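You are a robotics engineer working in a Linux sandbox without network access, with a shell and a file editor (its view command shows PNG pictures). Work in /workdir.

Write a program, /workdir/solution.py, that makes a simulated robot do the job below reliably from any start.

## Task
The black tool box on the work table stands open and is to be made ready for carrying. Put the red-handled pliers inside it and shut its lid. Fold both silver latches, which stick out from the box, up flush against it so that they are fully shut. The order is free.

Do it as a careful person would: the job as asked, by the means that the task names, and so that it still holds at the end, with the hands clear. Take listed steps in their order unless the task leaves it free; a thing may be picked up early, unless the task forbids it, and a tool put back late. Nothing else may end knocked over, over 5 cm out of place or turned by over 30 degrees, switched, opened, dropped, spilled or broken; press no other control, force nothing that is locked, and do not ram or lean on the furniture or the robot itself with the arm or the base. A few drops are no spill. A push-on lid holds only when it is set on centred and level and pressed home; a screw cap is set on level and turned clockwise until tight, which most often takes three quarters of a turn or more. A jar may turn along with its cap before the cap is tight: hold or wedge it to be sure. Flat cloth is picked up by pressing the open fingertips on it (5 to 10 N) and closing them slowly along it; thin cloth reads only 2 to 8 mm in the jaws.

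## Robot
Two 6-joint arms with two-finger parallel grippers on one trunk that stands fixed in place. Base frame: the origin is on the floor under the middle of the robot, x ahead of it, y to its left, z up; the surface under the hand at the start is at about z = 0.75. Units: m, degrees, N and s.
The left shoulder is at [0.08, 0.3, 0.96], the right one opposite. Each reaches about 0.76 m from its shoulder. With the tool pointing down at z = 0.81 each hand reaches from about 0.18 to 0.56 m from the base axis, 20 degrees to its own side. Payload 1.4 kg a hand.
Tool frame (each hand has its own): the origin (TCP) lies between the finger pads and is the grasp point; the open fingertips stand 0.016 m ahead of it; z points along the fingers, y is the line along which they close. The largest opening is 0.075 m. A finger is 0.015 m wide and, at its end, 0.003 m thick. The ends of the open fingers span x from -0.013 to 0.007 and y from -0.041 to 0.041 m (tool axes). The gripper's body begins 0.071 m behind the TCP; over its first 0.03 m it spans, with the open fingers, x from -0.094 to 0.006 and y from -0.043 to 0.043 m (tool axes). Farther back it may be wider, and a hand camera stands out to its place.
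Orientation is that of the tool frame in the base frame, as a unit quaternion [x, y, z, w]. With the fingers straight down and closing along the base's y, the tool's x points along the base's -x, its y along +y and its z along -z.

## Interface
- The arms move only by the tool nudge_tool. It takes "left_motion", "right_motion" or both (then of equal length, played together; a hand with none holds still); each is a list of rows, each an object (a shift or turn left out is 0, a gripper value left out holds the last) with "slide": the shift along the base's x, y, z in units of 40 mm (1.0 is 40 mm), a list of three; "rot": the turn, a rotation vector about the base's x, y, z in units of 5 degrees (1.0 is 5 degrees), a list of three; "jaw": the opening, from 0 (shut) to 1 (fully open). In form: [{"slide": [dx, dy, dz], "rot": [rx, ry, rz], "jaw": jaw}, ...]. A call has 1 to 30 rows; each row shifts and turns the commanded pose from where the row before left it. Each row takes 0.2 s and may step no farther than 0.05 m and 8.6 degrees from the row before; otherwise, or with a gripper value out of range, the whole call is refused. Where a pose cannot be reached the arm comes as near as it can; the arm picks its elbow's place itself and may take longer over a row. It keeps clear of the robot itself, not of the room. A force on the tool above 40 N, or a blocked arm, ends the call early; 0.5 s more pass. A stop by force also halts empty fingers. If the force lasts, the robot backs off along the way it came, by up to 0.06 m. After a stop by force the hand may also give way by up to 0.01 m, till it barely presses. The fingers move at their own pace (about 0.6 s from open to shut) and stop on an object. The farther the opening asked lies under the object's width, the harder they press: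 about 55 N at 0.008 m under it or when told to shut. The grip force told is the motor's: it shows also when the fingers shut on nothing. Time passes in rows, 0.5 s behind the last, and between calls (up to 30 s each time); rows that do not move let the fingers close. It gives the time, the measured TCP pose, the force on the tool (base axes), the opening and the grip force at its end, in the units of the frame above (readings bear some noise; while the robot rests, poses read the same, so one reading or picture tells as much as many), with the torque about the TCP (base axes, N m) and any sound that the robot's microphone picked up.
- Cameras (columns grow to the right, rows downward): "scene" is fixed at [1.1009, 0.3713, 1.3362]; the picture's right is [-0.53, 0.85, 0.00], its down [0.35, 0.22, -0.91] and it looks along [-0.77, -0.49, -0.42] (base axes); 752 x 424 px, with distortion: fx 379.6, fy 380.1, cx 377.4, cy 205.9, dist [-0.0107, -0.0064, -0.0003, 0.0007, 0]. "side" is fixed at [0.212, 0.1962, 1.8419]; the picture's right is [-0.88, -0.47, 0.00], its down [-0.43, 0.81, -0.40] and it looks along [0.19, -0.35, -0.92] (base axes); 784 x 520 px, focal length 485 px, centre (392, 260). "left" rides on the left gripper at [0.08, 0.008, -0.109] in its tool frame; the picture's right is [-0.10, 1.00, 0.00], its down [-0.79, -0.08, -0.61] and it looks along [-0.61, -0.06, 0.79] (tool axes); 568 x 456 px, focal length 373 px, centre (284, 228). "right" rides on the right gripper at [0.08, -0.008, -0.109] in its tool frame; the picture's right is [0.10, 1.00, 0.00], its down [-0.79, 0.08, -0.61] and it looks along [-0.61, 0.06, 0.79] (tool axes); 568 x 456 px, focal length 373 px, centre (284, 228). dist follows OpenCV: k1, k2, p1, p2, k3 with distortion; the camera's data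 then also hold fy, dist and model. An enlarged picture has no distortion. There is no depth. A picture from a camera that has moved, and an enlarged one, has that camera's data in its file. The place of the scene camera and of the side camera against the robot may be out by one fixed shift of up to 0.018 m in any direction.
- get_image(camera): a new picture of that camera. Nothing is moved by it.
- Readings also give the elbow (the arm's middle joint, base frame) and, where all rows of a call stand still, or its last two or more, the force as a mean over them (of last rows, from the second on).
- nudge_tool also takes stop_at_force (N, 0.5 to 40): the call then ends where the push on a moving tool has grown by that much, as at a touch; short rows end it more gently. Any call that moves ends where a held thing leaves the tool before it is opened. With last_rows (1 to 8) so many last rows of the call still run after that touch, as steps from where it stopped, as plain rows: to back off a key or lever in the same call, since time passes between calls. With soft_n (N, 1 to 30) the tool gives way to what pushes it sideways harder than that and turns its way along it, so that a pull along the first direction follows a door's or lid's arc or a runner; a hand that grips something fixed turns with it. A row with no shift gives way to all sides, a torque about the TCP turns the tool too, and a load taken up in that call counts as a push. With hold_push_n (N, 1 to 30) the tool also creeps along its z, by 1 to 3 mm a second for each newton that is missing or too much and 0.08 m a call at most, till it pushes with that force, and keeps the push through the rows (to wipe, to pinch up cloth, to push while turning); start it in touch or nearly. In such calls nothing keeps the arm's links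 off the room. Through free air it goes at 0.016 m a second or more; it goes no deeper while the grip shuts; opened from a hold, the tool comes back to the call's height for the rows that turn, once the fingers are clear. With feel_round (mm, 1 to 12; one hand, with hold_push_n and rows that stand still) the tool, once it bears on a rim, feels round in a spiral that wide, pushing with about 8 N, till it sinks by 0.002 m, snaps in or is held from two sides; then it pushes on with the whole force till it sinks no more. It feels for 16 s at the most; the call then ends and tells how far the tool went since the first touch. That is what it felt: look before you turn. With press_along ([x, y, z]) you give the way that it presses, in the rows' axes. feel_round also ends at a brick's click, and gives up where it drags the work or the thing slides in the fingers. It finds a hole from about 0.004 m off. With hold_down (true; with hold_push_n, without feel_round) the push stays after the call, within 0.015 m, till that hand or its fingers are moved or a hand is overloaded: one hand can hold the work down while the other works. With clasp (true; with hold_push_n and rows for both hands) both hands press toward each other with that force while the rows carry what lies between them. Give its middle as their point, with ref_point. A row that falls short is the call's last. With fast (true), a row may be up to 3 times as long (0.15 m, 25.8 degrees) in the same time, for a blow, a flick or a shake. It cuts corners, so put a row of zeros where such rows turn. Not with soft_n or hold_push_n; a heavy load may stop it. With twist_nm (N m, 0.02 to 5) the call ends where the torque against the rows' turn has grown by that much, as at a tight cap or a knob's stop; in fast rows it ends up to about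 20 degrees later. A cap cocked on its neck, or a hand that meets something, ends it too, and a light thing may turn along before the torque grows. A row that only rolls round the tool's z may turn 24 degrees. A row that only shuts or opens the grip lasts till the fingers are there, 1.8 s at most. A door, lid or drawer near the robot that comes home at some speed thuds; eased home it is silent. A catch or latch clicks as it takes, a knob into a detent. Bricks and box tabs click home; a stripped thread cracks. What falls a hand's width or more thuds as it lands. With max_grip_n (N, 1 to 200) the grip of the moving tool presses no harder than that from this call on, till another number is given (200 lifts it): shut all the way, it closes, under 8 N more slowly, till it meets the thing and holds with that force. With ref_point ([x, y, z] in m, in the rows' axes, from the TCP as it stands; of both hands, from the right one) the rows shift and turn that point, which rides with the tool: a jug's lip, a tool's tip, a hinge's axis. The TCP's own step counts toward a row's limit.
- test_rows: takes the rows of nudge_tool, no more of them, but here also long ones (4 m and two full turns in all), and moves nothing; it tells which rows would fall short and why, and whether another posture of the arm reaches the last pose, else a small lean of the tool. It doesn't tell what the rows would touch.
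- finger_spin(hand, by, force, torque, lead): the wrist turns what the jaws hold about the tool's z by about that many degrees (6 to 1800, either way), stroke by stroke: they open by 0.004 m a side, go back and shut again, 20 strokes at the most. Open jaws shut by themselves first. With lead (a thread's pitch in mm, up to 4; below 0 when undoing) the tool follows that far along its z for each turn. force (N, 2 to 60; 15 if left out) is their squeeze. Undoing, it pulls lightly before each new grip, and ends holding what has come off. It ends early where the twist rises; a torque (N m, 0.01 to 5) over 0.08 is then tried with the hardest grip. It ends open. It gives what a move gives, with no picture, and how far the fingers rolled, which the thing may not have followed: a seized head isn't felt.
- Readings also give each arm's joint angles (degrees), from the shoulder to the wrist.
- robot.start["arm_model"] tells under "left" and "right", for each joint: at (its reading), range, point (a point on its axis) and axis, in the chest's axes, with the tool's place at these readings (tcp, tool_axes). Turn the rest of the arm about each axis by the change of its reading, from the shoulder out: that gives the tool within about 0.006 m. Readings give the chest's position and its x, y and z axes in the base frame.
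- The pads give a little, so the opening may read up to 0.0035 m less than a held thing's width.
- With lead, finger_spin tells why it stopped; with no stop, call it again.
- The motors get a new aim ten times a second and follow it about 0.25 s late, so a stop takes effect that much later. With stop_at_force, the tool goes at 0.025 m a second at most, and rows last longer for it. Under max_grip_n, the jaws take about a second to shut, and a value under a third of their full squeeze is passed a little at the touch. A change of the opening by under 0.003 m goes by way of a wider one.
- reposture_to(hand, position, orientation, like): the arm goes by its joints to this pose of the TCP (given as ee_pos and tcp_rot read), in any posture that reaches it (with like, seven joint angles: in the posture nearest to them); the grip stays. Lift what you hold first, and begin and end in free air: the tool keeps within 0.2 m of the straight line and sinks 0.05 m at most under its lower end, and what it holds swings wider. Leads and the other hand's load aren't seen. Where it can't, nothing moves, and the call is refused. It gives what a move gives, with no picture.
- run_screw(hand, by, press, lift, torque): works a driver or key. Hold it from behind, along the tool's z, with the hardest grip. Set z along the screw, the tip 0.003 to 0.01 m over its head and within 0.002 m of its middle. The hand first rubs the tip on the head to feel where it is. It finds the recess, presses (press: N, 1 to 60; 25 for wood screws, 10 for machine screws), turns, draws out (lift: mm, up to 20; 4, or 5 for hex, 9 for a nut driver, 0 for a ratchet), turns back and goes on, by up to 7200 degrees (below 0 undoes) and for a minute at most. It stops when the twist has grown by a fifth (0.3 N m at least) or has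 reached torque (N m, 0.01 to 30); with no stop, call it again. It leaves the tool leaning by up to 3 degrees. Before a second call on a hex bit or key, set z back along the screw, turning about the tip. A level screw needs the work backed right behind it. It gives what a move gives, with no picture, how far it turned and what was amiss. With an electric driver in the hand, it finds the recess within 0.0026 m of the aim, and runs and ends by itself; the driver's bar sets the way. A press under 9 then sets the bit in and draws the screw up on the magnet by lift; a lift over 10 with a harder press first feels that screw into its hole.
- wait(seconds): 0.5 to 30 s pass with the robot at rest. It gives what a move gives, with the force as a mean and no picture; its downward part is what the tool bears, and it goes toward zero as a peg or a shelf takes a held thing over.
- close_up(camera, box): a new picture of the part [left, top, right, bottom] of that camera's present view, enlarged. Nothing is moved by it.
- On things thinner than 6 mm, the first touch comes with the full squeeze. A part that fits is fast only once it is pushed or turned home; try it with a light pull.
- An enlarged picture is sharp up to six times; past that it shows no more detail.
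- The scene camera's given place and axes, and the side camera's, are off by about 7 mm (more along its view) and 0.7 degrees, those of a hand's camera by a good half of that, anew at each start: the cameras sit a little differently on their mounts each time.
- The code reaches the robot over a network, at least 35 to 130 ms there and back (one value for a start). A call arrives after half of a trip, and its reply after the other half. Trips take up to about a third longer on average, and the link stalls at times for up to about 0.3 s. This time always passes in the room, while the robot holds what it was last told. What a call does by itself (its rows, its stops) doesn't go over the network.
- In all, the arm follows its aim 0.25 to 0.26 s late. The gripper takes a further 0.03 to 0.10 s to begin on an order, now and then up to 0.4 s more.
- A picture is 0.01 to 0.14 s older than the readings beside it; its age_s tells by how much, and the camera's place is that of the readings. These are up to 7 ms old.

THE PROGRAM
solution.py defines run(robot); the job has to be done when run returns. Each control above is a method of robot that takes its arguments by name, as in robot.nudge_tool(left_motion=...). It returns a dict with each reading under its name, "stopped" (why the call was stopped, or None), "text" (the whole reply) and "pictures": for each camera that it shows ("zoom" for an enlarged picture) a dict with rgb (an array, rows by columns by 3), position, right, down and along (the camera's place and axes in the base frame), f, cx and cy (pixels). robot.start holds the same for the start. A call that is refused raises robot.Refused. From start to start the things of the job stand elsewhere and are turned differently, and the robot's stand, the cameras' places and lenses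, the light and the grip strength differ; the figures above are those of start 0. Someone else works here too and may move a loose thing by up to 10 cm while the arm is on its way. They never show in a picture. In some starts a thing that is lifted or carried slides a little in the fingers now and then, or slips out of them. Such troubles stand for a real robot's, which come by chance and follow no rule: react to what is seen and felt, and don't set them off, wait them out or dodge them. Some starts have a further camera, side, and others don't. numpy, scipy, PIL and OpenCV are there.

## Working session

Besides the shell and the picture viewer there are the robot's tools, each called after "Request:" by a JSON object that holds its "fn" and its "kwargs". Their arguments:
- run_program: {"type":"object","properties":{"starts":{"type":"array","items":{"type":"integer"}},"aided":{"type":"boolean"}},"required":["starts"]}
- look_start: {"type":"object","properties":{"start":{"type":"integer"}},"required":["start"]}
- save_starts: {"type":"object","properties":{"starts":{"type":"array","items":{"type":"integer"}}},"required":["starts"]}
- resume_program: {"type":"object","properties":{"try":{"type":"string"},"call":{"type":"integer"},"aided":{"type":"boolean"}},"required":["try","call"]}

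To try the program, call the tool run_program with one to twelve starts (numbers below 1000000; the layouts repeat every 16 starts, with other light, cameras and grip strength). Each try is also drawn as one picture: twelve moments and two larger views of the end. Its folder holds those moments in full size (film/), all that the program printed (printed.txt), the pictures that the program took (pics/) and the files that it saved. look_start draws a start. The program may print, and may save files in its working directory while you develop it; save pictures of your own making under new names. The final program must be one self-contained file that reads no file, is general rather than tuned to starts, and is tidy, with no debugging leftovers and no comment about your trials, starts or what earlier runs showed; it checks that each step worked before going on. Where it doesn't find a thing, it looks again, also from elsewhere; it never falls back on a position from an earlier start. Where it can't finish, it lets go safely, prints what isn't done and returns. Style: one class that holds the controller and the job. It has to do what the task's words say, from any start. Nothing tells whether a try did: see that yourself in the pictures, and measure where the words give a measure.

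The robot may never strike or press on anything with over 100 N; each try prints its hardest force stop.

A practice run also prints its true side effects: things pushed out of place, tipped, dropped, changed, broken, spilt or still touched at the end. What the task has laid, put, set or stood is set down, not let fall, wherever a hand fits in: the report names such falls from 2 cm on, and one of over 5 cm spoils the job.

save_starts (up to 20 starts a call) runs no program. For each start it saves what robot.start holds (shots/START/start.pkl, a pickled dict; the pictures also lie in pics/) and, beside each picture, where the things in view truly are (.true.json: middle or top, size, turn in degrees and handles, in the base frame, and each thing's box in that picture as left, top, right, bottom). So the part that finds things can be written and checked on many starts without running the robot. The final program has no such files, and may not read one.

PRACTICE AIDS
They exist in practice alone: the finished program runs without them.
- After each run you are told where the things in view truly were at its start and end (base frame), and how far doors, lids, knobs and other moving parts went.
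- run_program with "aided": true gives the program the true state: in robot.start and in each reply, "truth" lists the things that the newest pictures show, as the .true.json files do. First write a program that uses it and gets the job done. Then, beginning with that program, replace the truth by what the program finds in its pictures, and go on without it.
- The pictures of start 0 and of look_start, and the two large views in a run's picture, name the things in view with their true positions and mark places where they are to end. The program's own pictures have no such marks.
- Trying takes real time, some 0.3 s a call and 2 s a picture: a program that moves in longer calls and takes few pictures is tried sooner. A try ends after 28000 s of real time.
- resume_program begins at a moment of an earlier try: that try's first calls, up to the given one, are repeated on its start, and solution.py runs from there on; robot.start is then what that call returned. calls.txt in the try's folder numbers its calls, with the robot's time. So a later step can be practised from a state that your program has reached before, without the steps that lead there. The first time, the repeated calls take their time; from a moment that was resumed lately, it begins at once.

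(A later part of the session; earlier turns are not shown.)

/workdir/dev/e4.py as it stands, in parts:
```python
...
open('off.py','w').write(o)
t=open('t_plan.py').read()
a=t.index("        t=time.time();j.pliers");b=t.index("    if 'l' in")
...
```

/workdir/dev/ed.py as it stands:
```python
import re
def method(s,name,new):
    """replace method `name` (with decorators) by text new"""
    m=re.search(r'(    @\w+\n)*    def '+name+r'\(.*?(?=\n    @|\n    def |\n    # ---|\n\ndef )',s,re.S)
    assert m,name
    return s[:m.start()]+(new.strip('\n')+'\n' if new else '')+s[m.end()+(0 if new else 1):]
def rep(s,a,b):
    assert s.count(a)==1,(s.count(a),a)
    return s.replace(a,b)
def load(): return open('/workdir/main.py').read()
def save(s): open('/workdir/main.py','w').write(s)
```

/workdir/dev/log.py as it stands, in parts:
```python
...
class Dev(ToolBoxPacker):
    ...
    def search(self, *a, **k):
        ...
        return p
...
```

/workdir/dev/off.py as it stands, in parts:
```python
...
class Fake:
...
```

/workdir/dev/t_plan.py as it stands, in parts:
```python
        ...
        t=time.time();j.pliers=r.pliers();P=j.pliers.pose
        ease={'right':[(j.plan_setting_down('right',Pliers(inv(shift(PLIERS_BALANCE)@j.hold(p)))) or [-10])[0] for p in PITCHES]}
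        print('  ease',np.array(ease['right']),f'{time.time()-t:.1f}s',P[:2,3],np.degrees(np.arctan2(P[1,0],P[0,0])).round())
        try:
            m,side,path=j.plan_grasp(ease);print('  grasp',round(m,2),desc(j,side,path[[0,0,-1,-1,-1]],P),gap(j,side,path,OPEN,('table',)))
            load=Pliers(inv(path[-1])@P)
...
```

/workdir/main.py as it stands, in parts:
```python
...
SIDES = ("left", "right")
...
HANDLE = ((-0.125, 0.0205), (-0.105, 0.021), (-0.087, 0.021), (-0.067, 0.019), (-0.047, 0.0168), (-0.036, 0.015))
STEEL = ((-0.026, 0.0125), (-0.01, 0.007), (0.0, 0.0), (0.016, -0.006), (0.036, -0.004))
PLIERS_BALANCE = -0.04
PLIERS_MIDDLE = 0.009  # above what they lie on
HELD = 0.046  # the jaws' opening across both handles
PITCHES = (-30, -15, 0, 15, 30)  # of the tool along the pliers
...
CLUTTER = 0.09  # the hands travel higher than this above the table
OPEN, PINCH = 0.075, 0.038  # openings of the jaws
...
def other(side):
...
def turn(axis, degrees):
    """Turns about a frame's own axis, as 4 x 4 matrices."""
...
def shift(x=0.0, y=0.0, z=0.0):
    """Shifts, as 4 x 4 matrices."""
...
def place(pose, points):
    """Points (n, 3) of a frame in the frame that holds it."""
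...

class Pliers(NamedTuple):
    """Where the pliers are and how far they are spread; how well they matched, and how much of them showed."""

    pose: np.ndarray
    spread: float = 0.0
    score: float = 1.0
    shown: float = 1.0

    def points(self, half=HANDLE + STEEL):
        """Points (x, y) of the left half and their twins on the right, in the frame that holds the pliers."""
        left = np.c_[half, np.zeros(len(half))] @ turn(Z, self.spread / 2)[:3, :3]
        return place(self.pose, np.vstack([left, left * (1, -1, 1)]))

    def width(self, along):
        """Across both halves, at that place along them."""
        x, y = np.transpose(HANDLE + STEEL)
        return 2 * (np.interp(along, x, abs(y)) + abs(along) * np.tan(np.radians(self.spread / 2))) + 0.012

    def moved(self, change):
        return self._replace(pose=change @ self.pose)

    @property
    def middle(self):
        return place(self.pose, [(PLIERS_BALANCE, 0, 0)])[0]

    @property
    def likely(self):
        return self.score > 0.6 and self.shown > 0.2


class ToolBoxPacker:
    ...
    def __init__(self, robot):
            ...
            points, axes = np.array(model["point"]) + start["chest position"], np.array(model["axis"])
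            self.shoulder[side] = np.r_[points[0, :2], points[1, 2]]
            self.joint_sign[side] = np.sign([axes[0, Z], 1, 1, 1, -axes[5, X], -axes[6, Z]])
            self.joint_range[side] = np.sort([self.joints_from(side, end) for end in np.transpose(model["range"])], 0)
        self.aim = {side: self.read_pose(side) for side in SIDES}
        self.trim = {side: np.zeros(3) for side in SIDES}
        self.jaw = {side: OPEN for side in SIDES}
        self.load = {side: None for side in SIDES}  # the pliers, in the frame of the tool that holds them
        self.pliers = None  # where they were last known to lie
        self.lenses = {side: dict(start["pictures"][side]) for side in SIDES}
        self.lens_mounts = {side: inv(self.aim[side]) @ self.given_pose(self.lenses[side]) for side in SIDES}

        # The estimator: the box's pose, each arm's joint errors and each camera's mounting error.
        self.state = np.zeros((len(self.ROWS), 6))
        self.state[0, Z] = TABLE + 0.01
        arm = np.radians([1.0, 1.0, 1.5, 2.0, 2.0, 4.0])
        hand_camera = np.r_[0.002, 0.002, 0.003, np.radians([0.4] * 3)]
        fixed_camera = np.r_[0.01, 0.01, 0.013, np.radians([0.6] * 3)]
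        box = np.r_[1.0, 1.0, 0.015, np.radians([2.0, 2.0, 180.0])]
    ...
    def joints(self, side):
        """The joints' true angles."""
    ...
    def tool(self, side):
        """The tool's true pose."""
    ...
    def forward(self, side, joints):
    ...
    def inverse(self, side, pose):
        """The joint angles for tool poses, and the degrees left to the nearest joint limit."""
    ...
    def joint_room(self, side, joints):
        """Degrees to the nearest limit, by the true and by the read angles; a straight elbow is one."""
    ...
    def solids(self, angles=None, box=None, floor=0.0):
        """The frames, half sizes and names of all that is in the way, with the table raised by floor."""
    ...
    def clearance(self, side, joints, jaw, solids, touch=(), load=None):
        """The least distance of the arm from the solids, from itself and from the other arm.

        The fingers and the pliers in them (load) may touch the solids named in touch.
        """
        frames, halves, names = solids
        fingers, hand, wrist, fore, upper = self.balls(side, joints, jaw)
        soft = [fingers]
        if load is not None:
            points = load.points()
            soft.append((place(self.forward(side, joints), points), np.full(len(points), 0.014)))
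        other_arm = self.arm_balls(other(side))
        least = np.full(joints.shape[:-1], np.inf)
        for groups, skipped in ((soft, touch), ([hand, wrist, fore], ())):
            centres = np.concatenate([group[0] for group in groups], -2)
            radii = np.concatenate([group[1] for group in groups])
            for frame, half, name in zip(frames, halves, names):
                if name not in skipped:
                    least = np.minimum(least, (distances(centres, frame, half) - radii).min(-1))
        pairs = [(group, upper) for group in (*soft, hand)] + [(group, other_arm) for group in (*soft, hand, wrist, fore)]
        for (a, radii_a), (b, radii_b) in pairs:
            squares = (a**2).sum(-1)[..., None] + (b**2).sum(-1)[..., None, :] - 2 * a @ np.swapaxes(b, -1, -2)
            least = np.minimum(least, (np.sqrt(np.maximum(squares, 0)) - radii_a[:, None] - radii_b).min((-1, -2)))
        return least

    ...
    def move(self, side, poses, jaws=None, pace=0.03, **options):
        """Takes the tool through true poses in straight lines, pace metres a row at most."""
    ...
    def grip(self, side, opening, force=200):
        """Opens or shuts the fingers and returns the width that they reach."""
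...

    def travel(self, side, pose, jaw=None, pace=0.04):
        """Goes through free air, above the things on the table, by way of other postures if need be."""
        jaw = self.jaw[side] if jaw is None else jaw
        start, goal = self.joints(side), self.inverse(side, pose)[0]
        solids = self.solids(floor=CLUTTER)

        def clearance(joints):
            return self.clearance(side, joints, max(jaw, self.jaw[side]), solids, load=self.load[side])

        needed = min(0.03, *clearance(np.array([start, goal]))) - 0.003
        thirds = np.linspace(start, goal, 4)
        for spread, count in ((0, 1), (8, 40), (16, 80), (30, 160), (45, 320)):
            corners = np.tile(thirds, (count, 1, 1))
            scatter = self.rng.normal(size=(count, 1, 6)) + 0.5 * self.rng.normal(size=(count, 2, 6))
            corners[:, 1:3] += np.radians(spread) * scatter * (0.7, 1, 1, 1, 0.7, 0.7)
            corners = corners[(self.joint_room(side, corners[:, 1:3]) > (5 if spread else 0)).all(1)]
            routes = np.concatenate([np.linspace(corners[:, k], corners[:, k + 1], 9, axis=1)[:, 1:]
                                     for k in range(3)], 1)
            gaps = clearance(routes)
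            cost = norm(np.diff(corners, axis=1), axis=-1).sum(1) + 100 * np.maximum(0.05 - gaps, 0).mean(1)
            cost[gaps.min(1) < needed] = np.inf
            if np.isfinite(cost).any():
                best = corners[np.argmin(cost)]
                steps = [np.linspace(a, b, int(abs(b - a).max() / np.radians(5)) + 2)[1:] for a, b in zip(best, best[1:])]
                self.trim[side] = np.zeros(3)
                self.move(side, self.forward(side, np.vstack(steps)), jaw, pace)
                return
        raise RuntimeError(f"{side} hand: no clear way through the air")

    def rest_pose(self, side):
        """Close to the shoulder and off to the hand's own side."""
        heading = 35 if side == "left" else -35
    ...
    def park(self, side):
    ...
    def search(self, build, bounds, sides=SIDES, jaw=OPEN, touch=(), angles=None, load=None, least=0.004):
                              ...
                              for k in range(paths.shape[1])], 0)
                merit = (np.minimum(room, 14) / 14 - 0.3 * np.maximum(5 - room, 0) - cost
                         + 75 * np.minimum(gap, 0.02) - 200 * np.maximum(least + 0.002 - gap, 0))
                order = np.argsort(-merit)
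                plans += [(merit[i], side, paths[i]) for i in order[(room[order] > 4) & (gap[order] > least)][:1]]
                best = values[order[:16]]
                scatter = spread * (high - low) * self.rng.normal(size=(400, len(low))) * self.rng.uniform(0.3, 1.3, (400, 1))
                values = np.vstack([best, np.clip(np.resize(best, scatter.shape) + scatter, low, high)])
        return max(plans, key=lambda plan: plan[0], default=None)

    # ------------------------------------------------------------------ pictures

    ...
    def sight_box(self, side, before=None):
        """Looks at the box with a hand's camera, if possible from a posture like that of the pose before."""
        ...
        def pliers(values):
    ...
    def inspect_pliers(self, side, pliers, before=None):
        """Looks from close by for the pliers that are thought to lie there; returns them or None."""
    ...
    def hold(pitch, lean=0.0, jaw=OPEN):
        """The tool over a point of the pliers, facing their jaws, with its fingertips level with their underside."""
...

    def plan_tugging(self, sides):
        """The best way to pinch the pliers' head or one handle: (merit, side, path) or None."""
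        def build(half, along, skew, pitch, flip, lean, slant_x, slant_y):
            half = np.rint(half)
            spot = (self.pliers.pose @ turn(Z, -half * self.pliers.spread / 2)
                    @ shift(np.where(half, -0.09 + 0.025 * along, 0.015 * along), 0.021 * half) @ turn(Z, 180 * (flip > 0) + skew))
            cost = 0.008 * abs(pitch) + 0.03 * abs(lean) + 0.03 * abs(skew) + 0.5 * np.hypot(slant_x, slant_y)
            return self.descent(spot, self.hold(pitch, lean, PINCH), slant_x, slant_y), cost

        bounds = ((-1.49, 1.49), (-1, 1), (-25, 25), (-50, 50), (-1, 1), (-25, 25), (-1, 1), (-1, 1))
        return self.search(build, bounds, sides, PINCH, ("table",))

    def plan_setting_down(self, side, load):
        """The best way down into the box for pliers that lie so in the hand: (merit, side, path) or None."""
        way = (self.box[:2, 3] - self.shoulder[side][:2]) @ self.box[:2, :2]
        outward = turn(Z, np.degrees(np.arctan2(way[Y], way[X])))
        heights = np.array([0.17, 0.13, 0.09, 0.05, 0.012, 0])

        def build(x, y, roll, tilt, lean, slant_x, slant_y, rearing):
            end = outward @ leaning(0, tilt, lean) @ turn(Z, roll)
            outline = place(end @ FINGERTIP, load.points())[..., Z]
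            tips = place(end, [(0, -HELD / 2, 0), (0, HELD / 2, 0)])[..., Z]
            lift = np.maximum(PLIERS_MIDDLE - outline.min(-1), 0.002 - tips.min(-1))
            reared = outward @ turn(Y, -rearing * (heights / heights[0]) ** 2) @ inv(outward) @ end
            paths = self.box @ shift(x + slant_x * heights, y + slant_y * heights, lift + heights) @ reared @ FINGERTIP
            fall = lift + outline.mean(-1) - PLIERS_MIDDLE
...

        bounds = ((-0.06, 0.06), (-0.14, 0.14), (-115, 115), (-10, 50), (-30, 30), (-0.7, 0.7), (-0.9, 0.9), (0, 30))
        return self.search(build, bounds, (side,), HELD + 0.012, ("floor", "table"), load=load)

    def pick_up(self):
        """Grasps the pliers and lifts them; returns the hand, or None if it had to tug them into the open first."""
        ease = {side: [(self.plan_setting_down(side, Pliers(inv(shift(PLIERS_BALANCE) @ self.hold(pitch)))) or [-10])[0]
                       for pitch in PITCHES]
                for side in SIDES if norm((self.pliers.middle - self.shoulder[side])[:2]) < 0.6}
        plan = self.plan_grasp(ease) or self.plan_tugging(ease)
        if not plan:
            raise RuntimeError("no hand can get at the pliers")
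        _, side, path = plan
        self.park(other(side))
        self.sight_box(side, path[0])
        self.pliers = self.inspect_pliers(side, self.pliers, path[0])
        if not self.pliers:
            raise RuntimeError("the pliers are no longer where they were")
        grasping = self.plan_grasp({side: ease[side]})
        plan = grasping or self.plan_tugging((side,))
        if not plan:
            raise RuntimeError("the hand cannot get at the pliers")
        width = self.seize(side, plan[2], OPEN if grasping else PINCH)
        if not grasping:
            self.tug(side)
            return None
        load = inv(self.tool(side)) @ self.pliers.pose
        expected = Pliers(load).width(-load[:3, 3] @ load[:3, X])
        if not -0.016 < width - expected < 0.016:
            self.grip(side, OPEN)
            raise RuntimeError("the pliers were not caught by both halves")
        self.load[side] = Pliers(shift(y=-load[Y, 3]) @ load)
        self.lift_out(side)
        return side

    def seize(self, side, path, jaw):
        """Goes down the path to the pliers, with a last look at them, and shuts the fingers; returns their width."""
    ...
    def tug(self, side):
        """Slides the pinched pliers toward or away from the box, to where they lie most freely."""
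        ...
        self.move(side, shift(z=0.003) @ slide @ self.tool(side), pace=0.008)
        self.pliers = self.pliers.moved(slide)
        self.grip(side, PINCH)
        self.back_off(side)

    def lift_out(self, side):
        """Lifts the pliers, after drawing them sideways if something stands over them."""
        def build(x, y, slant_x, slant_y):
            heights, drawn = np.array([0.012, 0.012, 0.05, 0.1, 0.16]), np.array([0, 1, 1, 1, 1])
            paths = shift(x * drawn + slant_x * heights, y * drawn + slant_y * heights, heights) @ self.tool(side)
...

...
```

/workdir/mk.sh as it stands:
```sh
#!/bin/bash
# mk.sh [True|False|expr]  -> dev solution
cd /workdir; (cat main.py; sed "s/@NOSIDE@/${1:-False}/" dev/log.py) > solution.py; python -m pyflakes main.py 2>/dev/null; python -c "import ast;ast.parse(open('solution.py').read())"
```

View /workdir/runs/009_start0/film.png

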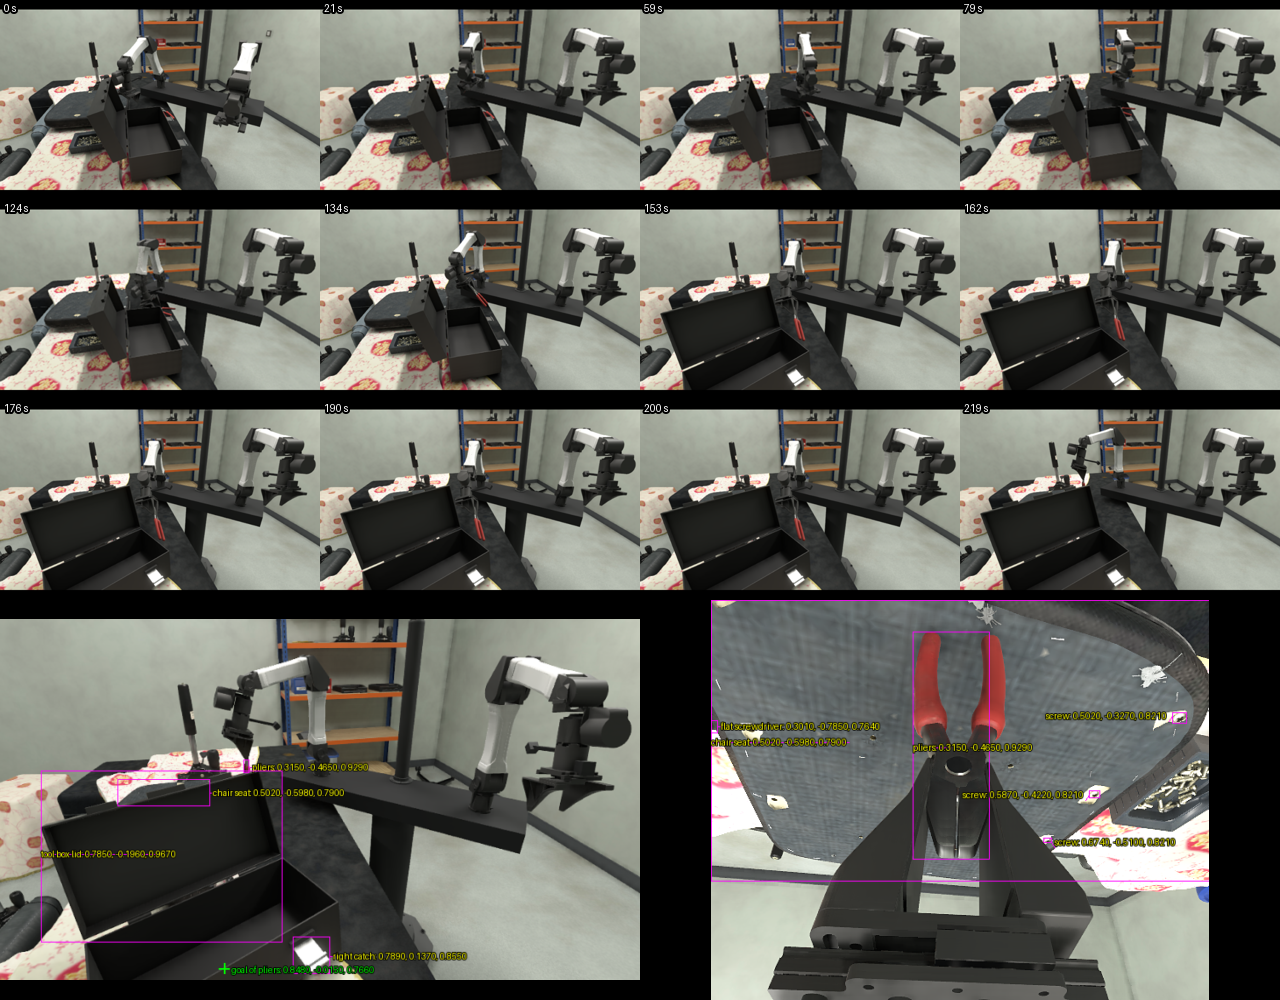

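```bash
cd /workdir; sed 's/lid 105.0 L 100.0 R 100.0//' runs/009_start0/log.txt | sed -n 7,150p | cut -c1-230
```

```text
find_box []
  picture #0 side
  picture #1 scene
  observe side True q 0.88 n [1624. 1866.   73.   70.] ang [  0.  105.   93.1  92.7] box [ 0.582 -0.035  0.761] [  1.5  -0.6 -45. ] 
  observe scene False q 0.87 n [1429. 1319.   55.   41.] ang [  0.  105.   98.6  97.5] box [ 0.579 -0.031  0.761] [  1.9  -0.1 -45.1] 
stow_pliers []
  find_pliers []
    picture #2 side
    spot side score 0.87 shown 1.00 at [ 0.244 -0.135  0.759] -123.0 spread 1
    inspect_pliers ['right']
      travel ['right']
        r t21.4 n30 tip [-0.033 -0.306  0.181] err [-2. -3.  0.] [-0.2 -0.  -0.4] trim [0. 0. 0.] F [-4.7, -2.1, -1.6] w 0.075   |  box [0.585, -0.037, 0.82] pl [0.251, -0.132, 0.758] -123.0 tilt 1
      picture #3 right
      observe right False None box [ 0.579 -0.031  0.761] [  1.9  -0.1 -45.1] [-0. -0. -0. -0. -0. -0.]
      spot right score 0.78 shown 1.00 at [ 0.252 -0.129  0.759] -121.5 spread 1
  pick_up []
    search (2.14, 'left', [[-42.0, 43.0, 79.0, 7.0, -30.0, 104.0], [-43.0, 73.0, 47.0, 31.0, -28.0, 100.0]])
    search (2.2, 'left', [[-39.0, 52.0, 51.0, 39.0, -19.0, 100.0], [-40.0, 74.0, 44.0, 32.0, -18.0, 98.0]])
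    search (2.13, 'left', [[-40.0, 53.0, 45.0, 46.0, -3.0, 92.0], [-39.0, 71.0, 47.0, 31.0, -2.0, 92.0]])
    search (2.14, 'left', [[-38.0, 50.0, 50.0, 42.0, 6.0, 92.0], [-35.0, 72.0, 44.0, 32.0, 8.0, 94.0]])
    search (2.29, 'left', [[-38.0, 52.0, 45.0, 47.0, 19.0, 78.0], [-36.0, 70.0, 44.0, 37.0, 20.0, 79.0]])
    search (0.62, 'right', [[16.0, 23.0, 117.0, -20.0, -19.0, 111.0], [20.0, 51.0, 95.0, -7.0, -15.0, 111.0]])
    search (1.08, 'right', [[18.0, 21.0, 103.0, 10.0, -7.0, 105.0], [20.0, 43.0, 100.0, 7.0, -4.0, 105.0]])
    search (2.14, 'right', [[33.0, 42.0, 56.0, 62.0, 20.0, -29.0], [32.0, 69.0, 44.0, 52.0, 19.0, -30.0]])
    search (2.36, 'right', [[26.0, 43.0, 56.0, 53.0, -0.0, -30.0], [27.0, 69.0, 44.0, 50.0, 0.0, -30.0]])
    search (2.46, 'right', [[28.0, 49.0, 48.0, 46.0, -0.0, 1.0], [27.0, 63.0, 57.0, 27.0, -1.0, 1.0]])
    search (2.71, 'left', [[-52.0, 30.0, 92.0, 46.0, 22.0, -113.0], [-53.0, 45.0, 100.0, 23.0, 22.0, -113.0]])
    search (4.21, 'right', [[44.0, 10.0, 113.0, 58.0, 0.0, -14.0], [44.0, 27.0, 125.0, 29.0, 0.0, -14.0]])
    sight_box ['right']
      travel ['right']
        r t50.1 n15 tip [-0.048 -0.212  0.278] err [ 0.  2. -2.] [-0.6  0.4  0.1] trim [0. 0. 0.] F [2.8, 0.3, 1.1] w 0.075   |  box [0.585, -0.037, 0.82] pl [0.251, -0.132, 0.758] -123.0 tilt 1
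      picture #4 right
      observe right False q 0.77 n [1581. 1173.  106.   32.] ang [  0.  104.3  98.6  95.8] box [ 0.593 -0.04   0.758] [  2.2  -0.2 -44.6] [ 0.6 -0.4  0.2  1.5  2.3  1.9]
    inspect_pliers ['right']
      travel ['right']
        r t54.7 n12 tip [-0.153 -0.328  0.158] err [2. 1. 2.] [ 0.4 -0.3 -0.6] trim [0. 0. 0.] F [-0.6, -0.5, -0.2] w 0.075   |  box [0.585, -0.037, 0.82] pl [0.251, -0.132, 0.758] -123.0 tilt 1
      picture #5 right
      observe right False None box [ 0.593 -0.04   0.758] [  2.2  -0.2 -44.6] [ 0.6 -0.4  0.2  1.5  2.3  1.9]
      spot right score 0.95 shown 1.00 at [ 0.248 -0.143  0.755] -122.8 spread 1
    search (3.97, 'right', [[43.0, 13.0, 112.0, 62.0, 2.0, -14.0], [43.0, 30.0, 123.0, 34.0, 1.0, -14.0]])
    seize ['right']
      travel ['right']
        r t59.2 n3 tip [-0.171 -0.311  0.137] err [ 1. -0.  4.] [ 0.7 -0.  -0.1] trim [0. 0. 0.] F [-0.7, -0.9, 1.4] w 0.075   |  box [0.585, -0.037, 0.82] pl [0.251, -0.132, 0.758] -123.0 tilt 1
      r t61.0 n6 tip [-0.174 -0.311  0.055] err [2. 2. 3.] [ 0.7 -0.  -0.1] trim [0. 0. 0.] F [-0.1, -2.0, 2.1] w 0.075   |  box [0.585, -0.037, 0.82] pl [0.21, -0.18, 0.758] -65.0 tilt 1
      picture #6 right
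      spot right score 0.96 shown 0.81 at [ 0.222 -0.179  0.755] -76.8 spread 28
      !! the pliers are no longer where they were
    !! the pliers are no longer where they were
  !! the pliers are no longer where they were
recover []
  back_off ['left']
  back_off ['right']
    r t63.9 n5 tip [-0.175 -0.308  0.089] err [-2. -2. -6.] [-0.6  0.7  0.1] trim [0. 0. 0.] F [-2.5, -3.9, -1.2] w 0.075   |  box [0.585, -0.037, 0.82] pl [0.21, -0.18, 0.758] -65.0 tilt 1
    r t65.3 n4 tip [-0.175 -0.31   0.123] err [-2. -2. -6.] [-0.6  0.6  0.1] trim [0. 0. 0.] F [0.5, -0.4, -1.5] w 0.075   |  box [0.585, -0.037, 0.82] pl [0.21, -0.18, 0.758] -65.0 tilt 1
  travel ['right']
    r t69.5 n18 tip [ 0.075 -0.503  0.25 ] err [-0.  2. -7.] [0.1 0.8 0.6] trim [0. 0. 0.] F [0.5, 0.8, -1.0] w 0.075   |  box [0.585, -0.037, 0.82] pl [0.21, -0.18, 0.758] -65.0 tilt 1
  find_box []
    picture #7 side
    picture #8 scene
    angle lid 105.0 [378, 250, 142, 45, -42, -124, -151, -251, -258, -274, -287, -277, -208, -83, -41, -182, -281, -169, 124, 258, 190, 27, -91, 113, 181, 294, 226, 200, 185, 194, 340, 350, 280, 235, 373, 676, 881, 921, 868, 745, 
    observe side False q 0.89 n [1625. 1866.   73.   70.] ang [  0.  105.   93.3  92.9] box [ 0.593 -0.041  0.757] [  2.1  -0.3 -44.7] 
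    observe scene False q 0.86 n [1429. 1319.   55.   41.] ang [  0.  105.   98.7  96.6] box [ 0.593 -0.041  0.758] [  2.1  -0.3 -44.7] 
stow_pliers []
  find_pliers []
    inspect_pliers ['right']
      travel ['right']
        r t78.9 n19 tip [-0.127 -0.37   0.221] err [ 2. -0. -3.] [ 0.5  0.2 -0.4] trim [0. 0. 0.] F [2.2, 2.7, 1.8] w 0.075   |  box [0.585, -0.037, 0.82] pl [0.21, -0.18, 0.758] -65.0 tilt 1
      picture #9 right
      observe right False None box [ 0.593 -0.041  0.758] [  2.1  -0.3 -44.7] [ 0.6 -0.4  0.2  1.5  2.4  1.9]
      spot right score 0.95 shown 1.00 at [ 0.221 -0.182  0.755] -77.5 spread 28
  pick_up []
    search (2.03, 'left', [[-44.0, 53.0, 50.0, 40.0, -24.0, 102.0], [-42.0, 75.0, 42.0, 33.0, -22.0, 104.0]])
    search (2.08, 'left', [[-42.0, 41.0, 77.0, 14.0, -15.0, 102.0], [-44.0, 75.0, 42.0, 28.0, -14.0, 98.0]])
    search (2.13, 'left', [[-42.0, 54.0, 43.0, 46.0, -1.0, 94.0], [-42.0, 70.0, 49.0, 31.0, -0.0, 93.0]])
    search (2.15, 'left', [[-41.0, 51.0, 55.0, 26.0, 4.0, 83.0], [-40.0, 72.0, 45.0, 26.0, 6.0, 82.0]])
    search (2.24, 'left', [[-35.0, 55.0, 42.0, 39.0, -17.0, -73.0], [-34.0, 72.0, 47.0, 23.0, -16.0, -72.0]])
    search (0.59, 'right', [[12.0, 25.0, 126.0, -39.0, -23.0, 111.0], [20.0, 57.0, 87.0, -9.0, -14.0, 112.0]])
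    search (0.98, 'right', [[13.0, 21.0, 114.0, -8.0, -14.0, 104.0], [19.0, 52.0, 86.0, 12.0, -7.0, 105.0]])
    search (1.83, 'right', [[28.0, 47.0, 45.0, 74.0, 3.0, -41.0], [27.0, 70.0, 40.0, 56.0, 3.0, -43.0]])
    search (2.26, 'right', [[24.0, 34.0, 74.0, 35.0, 1.0, -28.0], [28.0, 70.0, 42.0, 48.0, 3.0, -25.0]])
    search (2.38, 'right', [[27.0, 40.0, 69.0, 26.0, -12.0, -18.0], [25.0, 66.0, 53.0, 32.0, -13.0, -19.0]])
    search None
    search (0.24, 'right', [[1.0, -5.0, 134.0, 63.0, -16.0, 78.0], [-0.0, 19.0, 146.0, 26.0, -16.0, 77.0]])
    sight_box ['right']
      travel ['right']
        r t109.2 n27 tip [-0.104 -0.19   0.268] err [ 3.  0. -3.] [-0.6  0.  -0.1] trim [0. 0. 0.] F [3.1, 1.7, 2.6] w 0.075   |  box [0.585, -0.037, 0.82] pl [0.21, -0.18, 0.758] -65.0 tilt 1
      picture #10 right
      observe right False q 0.81 n [1724. 1094.    7.  104.] ang [  0.  105.   99.3 100. ] box [ 0.589 -0.038  0.761] [  2.   -0.2 -44.8] [ 0.3 -0.4  0.1  1.4  1.9  1.9]
    inspect_pliers ['right']
      travel ['right']
        r t113.0 n9 tip [-0.135 -0.33   0.158] err [ 2. -1.  1.] [-0.3 -1.2  0.7] trim [0. 0. 0.] F [1.3, 0.1, 0.7] w 0.075   |  box [0.585, -0.037, 0.82] pl [0.21, -0.18, 0.758] -65.0 tilt 1
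      picture #11 right
      observe right False None box [ 0.589 -0.038  0.761] [  2.   -0.2 -44.8] [ 0.3 -0.4  0.1  1.4  1.9  1.9]
      spot right score 0.79 shown 1.00 at [ 0.221 -0.181  0.759] -78.4 spread 27
    search (-0.16, 'right', [[-5.0, -4.0, 134.0, 64.0, -19.0, 73.0], [-3.0, 20.0, 146.0, 27.0, -19.0, 75.0]])
    seize ['right']
      travel ['right']
        r t117.2 n3 tip [-0.13  -0.375  0.141] err [ 1.  2. -1.] [ 0.4  0.3 -0.3] trim [0. 0. 0.] F [3.4, -0.9, -1.3] w 0.075   |  box [0.585, -0.037, 0.82] pl [0.21, -0.18, 0.758] -65.0 tilt 1
      r t119.0 n6 tip [-0.131 -0.376  0.062] err [ 2. -1.  0.] [ 0.1 -0.6 -0. ] trim [0. 0. 0.] F [1.1, -0.8, 2.5] w 0.075   |  box [0.585, -0.037, 0.82] pl [0.21, -0.18, 0.758] -65.0 tilt 1
      picture #12 right
      spot right score 0.81 shown 0.77 at [ 0.221 -0.184  0.759] -78.0 spread 25
      settle ['right']
        r t120.7 n1 tip [-0.129 -0.379  0.061] err [ 3.  1. -0.] [ 0.2 -0.8 -0.3] trim [-2. -2. -0.] F [-0.3, 2.3, 1.8] w 0.075   |  box [0.585, -0.037, 0.82] pl [0.21, -0.18, 0.758] -65.0 tilt 1
      r t122.1 n4 tip [-0.13  -0.379  0.024] err [ 4. -0.  0.] [ 0.2 -0.7 -0.1] trim [-2. -2. -0.] F [-0.7, 0.2, 2.3] w 0.075   |  box [0.585, -0.037, 0.82] pl [0.21, -0.18, 0.758] -65.0 tilt 1
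      touch_down ['right']
        r t122.9 n1 tip [-0.131 -0.38   0.021] err [ 3. -0.  1.] [ 0.2 -0.5 -0.1] trim [-2. -2. -0.] F [2.7, -1.1, 0.5] w 0.075   |  box [0.585, -0.037, 0.82] pl [0.21, -0.18, 0.758] -65.0 tilt 1
        r t123.7 n1 tip [-0.13  -0.38   0.019] err [ 3. -1.  1.] [ 0.2 -0.7 -0.3] trim [-2. -2. -0.] F [0.5, -1.2, 2.0] w 0.075   |  box [0.585, -0.037, 0.82] pl [0.21, -0.18, 0.758] -65.0 tilt 1
        r t124.5 n1 tip [-0.13  -0.38   0.016] err [ 3. -1.  1.] [ 0.2 -0.5 -0.1] trim [-2. -2. -0.] F [0.5, 0.2, 1.9] w 0.075   |  box [0.585, -0.037, 0.82] pl [0.21, -0.18, 0.758] -65.0 tilt 1
        r t125.3 n1 tip [-0.131 -0.381  0.012] err [ 2. -1.  0.] [ 0.1 -0.4 -0.2] trim [-2. -2. -0.] F [0.4, -0.1, 1.9] w 0.075   |  box [0.585, -0.037, 0.82] pl [0.21, -0.18, 0.758] -65.0 tilt 1
        r t126.0 n1 tip [-0.13  -0.381  0.011] err [ 3. -1.  2.] [ 0.2 -0.7 -0.3] trim [-2. -2. -0.] F [0.4, -0.9, 4.8] w 0.0749   |  box [0.585, -0.037, 0.82] pl [0.21, -0.18, 0.758] -65.0 tilt 1
        r t126.8 n1 tip [-0.131 -0.38   0.01 ] err [ 3. -0.  5.] [ 0.5 -0.6 -0.3] trim [-2. -2. -0.] F [-3.5, -1.8, 10.4] w 0.0747   |  box [0.585, -0.037, 0.82] pl [0.21, -0.18, 0.758] -65.0 tilt 1
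      r t128.6 n4 tip [-0.128 -0.377  0.007] err [ 7. -0.  2.] [ 0.6 -1.2 -0.5] trim [-2. -2. -0.] F [2.2, -1.7, 3.7] w 0.0256   |  box [0.585, -0.037, 0.82] pl [0.224, -0.173, 0.758] -78.0 tilt 1
    lift_out ['right']
      search (2.35, 'right', [[-5.0, 19.0, 145.0, 29.0, -20.0, 73.0], [-4.0, 1.0, 122.0, 69.0, -20.0, 74.0]])
      r t133.9 n15 tip [-0.101 -0.352  0.158] err [ 0. -3. -8.] [-0.9  0.4 -0. ] trim [-2. -2. -0.] F [1.0, -1.6, -4.3] w 0.0249   |  box [0.585, -0.037, 0.82] pl [0.256, -0.189, 0.881] -72.0 tilt 48
  set_down ['right']
    find_box []
      picture #13 side
      picture #14 scene
      observe side False q 0.88 n [1625. 1867.   73.   70.] ang [  0.  105.   93.8  93. ] box [ 0.59  -0.038  0.761] [  1.9  -0.2 -44.8] 
      observe scene False q 0.86 n [1429. 1319.   55.   41.] ang [  0.  105.   98.2  97.2] box [ 0.59  -0.038  0.761] [  1.9  -0.2 -44.8] 
    search (0.17, 'right', [[20.0, 33.0, 97.0, -9.0, -7.0, 112.0], [22.0, 55.0, 86.0, -3.0, -4.0, 112.0]])
    travel ['right']
      r t145.0 n25 tip [-0.016  0.018  0.171] err [-32.  20. -22.] [-0.5  6.   6.9] trim [0. 0. 0.] F [-9.2, -2.3, 0.8] w 0.0234   |  box [0.848, -0.019, 0.825] pl [0.599, 0.02, 0.904] -129.0 tilt 61
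    picture #15 right
    observe right False None box [ 0.59  -0.038  0.761] [  1.9  -0.2 -44.8] [ 0.3 -0.4  0.   1.4  1.9  1.9]
    find_box []
      picture #16 side
      picture #17 scene
      observe side False None box [ 0.59  -0.038  0.761] [  1.9  -0.2 -44.8] 
      observe scene False None box [ 0.59  -0.038  0.761] [  1.9  -0.2 -44.8] 
      observe side True q 0.86 n [1502. 1374.   66.   71.] ang [  0.  105.   97.5 100. ] box [ 0.826 -0.042  0.753] [  -1.1   -0.1 -110.5] 
      observe scene False q 0.82 n [1326. 1966.    0.   98.] ang [  0.  105.  100.   98.2] box [ 0.828 -0.041  0.753] [  -1.4   -0.3 -109.7] 
    !! the pliers have slipped or the box has moved
  !! the pliers have slipped or the box has moved
recover []
  back_off ['left']
  back_off ['right']
    r t153.2 n7 tip [ 0.091 -0.268  0.175] err [ -4.  -5. -28.] [-2.3  3.2  0. ] trim [0. 0. 0.] F [9.8, 2.1, -3.8] w 0.0232   |  box [0.848, -0.019, 0.825] pl [0.57, 0.009, 0.902] -129.0 tilt 62
  find_box []
    picture #18 side
    picture #19 scene
    angle lid 105.0 [432, 470, 341, 214, 279, 306, 277, 187, 199, 100, -21, -123, -343, -258, -71, 193, 143, 74, -17, -108, -106, -164, -136, -73, 2, 10, 78, 237, 383, 478, 546, 607, 663, 759, 753, 894, 1139, 1289, 1364, 1282, 123
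    observe side False q 0.86 n [1516. 1399.   66.   71.] ang [  0.  105.   98.2  99.5] box [ 0.822 -0.047  0.752] [  -1.8   -0.3 -110.7] 
```

```bash
cd /workdir/dev && cat > e5.py <<'EOF'
from ed import *
s=load()
s=rep(s,'''PLIERS_BALANCE = -0.04
PLIERS_MIDDLE = 0.009  # above what they lie on
''','''PLIERS_BALANCE = -0.052  # where they are carried
PLIERS_MIDDLE = 0.009  # above what they lie on
DANGLING = ((0, 0, -0.045), (0, 0, -0.085))  # from the tool, should they swing down in the fingers
''')
s=rep(s,'''            points = load.points()
            soft.append((place(self.forward(side, joints), points), np.full(len(points), 0.014)))
''','''            tool = self.forward(side, joints)
            points = np.concatenate([place(tool, load.points()), tool[..., None, :3, 3] + DANGLING], -2)
            soft.append((points, np.full(points.shape[-2], 0.014)))
''')
s=method(s,'travel','''
    def travel(self, side, pose, jaw=None, pace=0.04):
        """Goes through free air, above the things on the table, by way of other postures if need be."""
        jaw = self.jaw[side] if jaw is None else jaw
        ends = np.array([self.joints(side), self.inverse(side, pose)[0]])

        def clearances(joints):
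            return np.stack([self.clearance(side, joints, max(jaw, self.jaw[side]), self.solids(floor=floor), load=self.load[side])
                             for floor in (0.0, CLUTTER)], -1)

        end_gaps, thirds = clearances(ends), np.linspace(*ends, 4)
        for spread, count in ((0, 1), (8, 40), (16, 80), (30, 160), (45, 320), (25, 640)):
            corners = np.tile(thirds, (count, 1, 1))
            scatter = self.rng.normal(size=(count, 1, 6)) + 0.5 * self.rng.normal(size=(count, 2, 6))
            corners[:, 1:3] += np.radians(spread) * scatter * (0.7, 1, 1, 1, 0.7, 0.7)
            corners = corners[(self.joint_room(side, corners[:, 1:3]) > (5 if spread else 0)).all(1)]
            routes = np.concatenate([np.linspace(corners[:, k], corners[:, k + 1], 9, axis=1)[:, 1:]
                                     for k in range(3)], 1)
            away = norm(routes[:, :, None, :4] - ends[:, :4], axis=-1, keepdims=True)
            needed = np.minimum((end_gaps + 0.04 * away).min(2), 0.035) - 0.004
            gaps = clearances(routes)
            cost = norm(np.diff(corners, axis=1), axis=-1).sum(1) + 100 * np.maximum(0.05 - gaps, 0).mean((1, 2))
            cost[(gaps < needed).any((1, 2))] = np.inf
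            if np.isfinite(cost).any():
                best = corners[np.argmin(cost)]
                steps = [np.linspace(a, b, int(abs(b - a).max() / np.radians(5)) + 2)[1:] for a, b in zip(best, best[1:])]
                self.trim[side] = np.zeros(3)
                self.move(side, self.forward(side, np.vstack(steps)), jaw, pace)
                return
        raise RuntimeError(f"{side} hand: no clear way through the air")
''')
s=rep(s,'''        self.pliers = None  # where they were last known to lie
''','''        self.pliers = None  # where they were last known to lie
        self.ease = {}  # each hand's merit in setting them down, by PITCHES
''')
s=method(s,'descent','')
s=method(s,'plan_tugging','')
s=method(s,'plan_grasp','''
    def plan_hold(self, side, jaw, places, half=0, ease=None):
        """The best way down to a place along the pliers, or along one half of them: (merit, side, path, jaw) or None.

        A hold to carry them by (with ease) is more upright than one to slide them by.
        """
        def build(along, pitch, lean, skew, flip, slant_x, slant_y):
            heights = np.array([0.13, 0.09, 0.05, 0.012, 0])
            paths = (self.pliers.pose @ turn(Z, -half * self.pliers.spread / 2) @ shift(along, half * HANDLE[1][Y])
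                     @ turn(Z, 180 * (flip > 0) + skew)
                     @ shift(slant_x * heights * (heights > 0.02), slant_y * np.maximum(heights - 0.03, 0), heights)
                     @ self.hold(pitch, lean, jaw))
            cost = 0.012 * abs(pitch) + 0.05 * (abs(lean) + abs(skew)) + 0.5 * np.hypot(slant_x, slant_y) + abs(half)
            if ease:
                cost += 0.07 * abs(lean) + 40 * abs(along - PLIERS_BALANCE) - np.interp(pitch, PITCHES, ease)
            return paths, cost

        limits = np.array((PITCHES[-1], 8, 0, 1, 0.8, 0.6) if ease else (50, 25, 20, 1, 1, 1))
        plan = self.search(build, [places, *zip(-limits, limits)], (side,), jaw, ("table",))
        return plan and (*plan, jaw)

    def plan_grasp(self, sides):
        """The best way to take both handles: (merit, side, path, jaw) or None."""
        places = [along for along in np.arange(-0.075, -0.046, 0.002) if self.pliers.width(along - 0.01) < 0.062]
        if not places:
            return None
        for side in set(sides) - set(self.ease):
            loads = [Pliers(inv(shift(PLIERS_BALANCE) @ self.hold(pitch))) for pitch in PITCHES]
            self.ease[side] = [(self.plan_setting_down(side, load) or [-10])[0] for load in loads]
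        return best_of(self.plan_hold(side, OPEN, (places[0], places[-1]), ease=self.ease[side]) for side in sides)

    def plan_tugging(self, sides):
        """The best way to pinch the neck or the jaws, which shuts the pliers, or else one handle."""
        holds = ((0.062, (-0.026, -0.016), 0), (0.055, (0.014, 0.026), 0), (PINCH, (-0.115, -0.07), 1), (PINCH, (-0.115, -0.07), -1))
        return best_of(self.plan_hold(side, *hold) for side in sides for hold in holds)
''')
s=rep(s,'''class Pliers(''','''def best_of(plans):
    """The plan with the highest merit, or None."""
    return max(filter(None, plans), key=lambda plan: plan[0], default=None)


class Pliers(''')
s=rep(s,"        return max(plans, key=lambda plan: plan[0], default=None)\n\n    # ---","        return best_of(plans)\n\n    # ---")
s=rep(s,"heights = np.array([0.17, 0.13, 0.09, 0.05, 0.012, 0])","heights = np.array([0.23, 0.18, 0.13, 0.09, 0.05, 0.012, 0])")
s=rep(s,"(-0.7, 0.7), (-0.9, 0.9), (0, 30))","(-0.7, 0.7), (-0.9, 0.9), (0, 45))")
s=rep(s,"np.array([0.012, 0.012, 0.05, 0.1, 0.16]), np.array([0, 1, 1, 1, 1])","np.array([0.012, 0.012, 0.05, 0.1, 0.15, 0.2]), np.array([0, 1, 1, 1, 1, 1])")
s=method(s,'pick_up','''
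    def pick_up(self):
        """Grasps the pliers and lifts them; returns the hand, or None if they had to be tugged into shape first."""
        sides = [side for side in SIDES if norm((self.pliers.middle - self.shoulder[side])[:2]) < 0.6]
        plan = self.plan_grasp(sides) or self.plan_tugging(sides)
        if not plan:
            raise RuntimeError("no hand can get at the pliers")
        side, above = plan[1], plan[2][0]
        self.park(other(side))
        self.sight_box(side, above)
        self.pliers = self.inspect_pliers(side, self.pliers, above)
        if not self.pliers:
            raise RuntimeError("the pliers are no longer where they were")
        grasping = self.plan_grasp([side])
        plan = grasping or self.plan_tugging([side])
        if not plan:
            raise RuntimeError(f"the {side} hand cannot get at the pliers")
        width = self.seize(*plan[1:])
        if not grasping:
            self.tug(side)
            return None
        if abs(width - HELD) > 0.012:
            self.grip(side, OPEN)
            raise RuntimeError("the pliers were not caught by both handles")
        load = inv(self.tool(side)) @ self.pliers.pose
        self.load[side] = Pliers(shift(y=-load[Y, 3]) @ load)
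        self.lift_out(side)
        return side
''')
s=rep(s,'''        self.pliers = self.pliers.moved(slide)
        self.grip(side, PINCH)
''','''        self.pliers = self.pliers.moved(slide)
        self.grip(side, min(OPEN, self.reading[side + "_grip_width"] + 0.022))
''')
save(s)
t=open('t_plan.py').read()
t=rep(t,"        ease={'right':[(j.plan_setting_down('right',Pliers(inv(shift(PLIERS_BALANCE)@j.hold(p)))) or [-10])[0] for p in PITCHES]}\n","        pl=j.plan_grasp(['right']);ease=j.ease\n")
t=rep(t,"m,side,path=j.plan_grasp(ease)","m,side,path,_=pl")
open('t_plan.py','w').write(t)
EOF
python e5.py; export OMP_NUM_THREADS=1 OPENBLAS_NUM_THREADS=1; (python t_plan.py p 0 1 2 4 8 > /tmp/a.txt &  python t_plan.py p 6 7 15 12 11 > /tmp/b.txt; wait); cat /tmp/a.txt /tmp/b.txt
```

```text
start 0 [ 0.587 -0.036 -0.785]
  ease [0.71  1.25  1.39  2.271 2.413] 12.7s [ 0.23  -0.174] -123.0
  grasp 3.8 right room 29 [-0.052 -0.003  0.122] z[ 0.04  0.   -1.  ] -> [-0.052  0.    -0.008] z[ 0.04  0.   -1.  ] gap 0.020
  place 2.22 right room 14 [ 0.018 -0.108  0.238] z[ 0.27  0.24 -0.93] -> [ 0.021 -0.054  0.008] z[ 0.24  0.13 -0.96] [ 29.  70.  42.  55.  10. -41.] fall 0.007 gap 0.021
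start 1 [ 0.587  0.034 -0.785]
  ease [0.592 1.113 0.861 1.756 2.31 ] 13.0s [ 0.238 -0.182] -113.0
  grasp 3.73 right room 32 [-0.054  0.     0.124] z[-0.26 -0.   -0.97] -> [-0.052  0.    -0.006] z[-0.26 -0.   -0.97] gap 0.016
  place 2.21 right room 21 [ 0.024 -0.015  0.243] z[ 0.35  0.63 -0.7 ] -> [ 0.03  -0.015  0.013] z[ 0.31  0.46 -0.83] [ 35.  67.  52.  28.  12. -37.] fall 0.009 gap 0.020
start 2 [ 0.622  0.07  -0.785]
  ease [0.057 0.739 0.974 0.821 1.755] 12.7s [ 0.309 -0.189] -129.0
  grasp 3.88 right room 31 [-0.051  0.     0.126] z[-0.5   0.   -0.87] -> [-0.052  0.    -0.004] z[-0.5   0.   -0.87] gap 0.050
  place 2.11 right room 15 [0.053 0.001 0.249] z[ 0.4   0.82 -0.42] -> [0.041 0.006 0.019] z[ 0.37  0.67 -0.65] [ 36.  75.  43.  12.  14. -34.] fall 0.013 gap 0.022
start 4 [ 0.658  0.034 -0.785]
  ease [0.758 1.141 0.861 0.025 1.497] 12.7s [ 0.241 -0.136] -174.0
  grasp 3.4 right room 21 [-0.048 -0.001  0.123] z[ 0.17  0.   -0.99] -> [-0.052  0.    -0.007] z[ 0.17  0.   -0.99] gap 0.025
  place 1.13 right room 14 [-0.004 -0.117  0.242] z[ 0.1   0.5  -0.86] -> [-0.003 -0.045  0.012] z[ 0.07  0.42 -0.9 ] [ 23.  72.  44.  38.  -6. 104.] fall 0.01 gap 0.007
start 8 [ 0.658  0.034 -0.785]
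  ease [0.758 1.076 0.804 0.022 1.57 ] 12.2s [ 0.381 -0.243] -108.0
  grasp 3.7 right room 46 [-0.052  0.001  0.126] z[-0.5  -0.   -0.87] -> [-0.052 -0.    -0.004] z[-0.5  -0.   -0.87] gap 0.050
  place 2.08 right room 15 [0.02  0.016 0.246] z[ 0.27  0.95 -0.16] -> [0.028 0.002 0.016] z[ 0.2   0.7  -0.68] [ 29.  75.  42.  14.  -0. -46.] fall 0.01 gap 0.020
start 6 [0.591 0.139 0.   ]
  ease [1.538 1.89  1.106 0.321 1.086] 12.5s [ 0.451 -0.231] 111.0
  grasp 4.18 right room 22 [-0.053 -0.004  0.124] z[-0.26 -0.   -0.97] -> [-0.052  0.    -0.006] z[-0.26 -0.   -0.97] gap 0.053
  place 1.67 right room 10 [-0.024 -0.087  0.247] z[ 0.6   0.54 -0.59] -> [ 0.045 -0.02   0.017] z[ 0.53  0.48 -0.7 ] [ 30.  80.  38.  16. -10. 107.] fall 0.013 gap 0.018
start 7 [ 0.552  0.07  -0.785]
  ease [0.162 0.828 1.027 1.949 2.313] 12.5s [ 0.184 -0.235] -155.0
  grasp 2.87 right room 17 [-0.054 -0.     0.124] z[ 0.34  0.   -0.94] -> [-0.052  0.    -0.006] z[ 0.34  0.   -0.94] gap 0.020
  place 0.57 right room 8 [-0.    -0.095  0.248] z[ 0.14  0.9  -0.41] -> [-0.004 -0.023  0.018] z[ 0.08  0.47 -0.88] [ 33.  54.  80.  17.  -2. 109.] fall 0.014 gap 0.008
start 15 [ 0.622 -0.001 -0.785]
  ease [0.926 1.146 1.158 1.596 2.219] 13.0s [ 0.31  -0.156] -75.0
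  grasp 4.35 right room 40 [-0.052  0.001  0.126] z[-0.5  -0.   -0.87] -> [-0.052 -0.    -0.004] z[-0.5  -0.   -0.87] gap 0.044
  place 2.3 right room 15 [-0.029 -0.015  0.24 ] z[ 0.02  0.76 -0.65] -> [-0.019 -0.001  0.01 ] z[-0.04  0.58 -0.81] [ 25.  72.  43.  31. -14.   8.] fall 0.005 gap 0.021
start 12 [0.591 0.139 0.   ]
  ease [ 1.526  1.572  1.095 -0.263  1.138] 13.0s [ 0.529 -0.187] 90.0
  grasp 3.87 right room 14 [-0.049  0.002  0.124] z[ 0.26 -0.   -0.97] -> [-0.052  0.    -0.006] z[ 0.26 -0.   -0.97] gap 0.053
  place 1.03 right room 14 [-0.025 -0.106  0.246] z[ 0.47  0.54 -0.7 ] -> [-0.009 -0.032  0.016] z[ 0.34  0.43 -0.84] [ 31.  75.  42.  32. -13. 101.] fall 0.013 gap 0.007
start 11 [ 0.552  0.07  -0.785]
  ease [0.161 0.829 1.027 1.944 2.313] 12.0s [ 0.286 -0.077] 3.0
  grasp 1.63 right room 25 [-0.053 -0.003  0.126] z[-0.19  0.08 -0.98] -> [-0.052  0.    -0.004] z[-0.19  0.08 -0.98] gap 0.006
  place 0.86 right room 14 [ 0.    -0.158  0.247] z[ 0.13  0.77 -0.63] -> [-0.004 -0.056  0.017] z[ 0.07  0.37 -0.93] [ 32.  51.  82.  23.  -2. 104.] fall 0.011 gap 0.006
```

```bash
cd /workdir && ./mk.sh False
```

```text
(no output)
```

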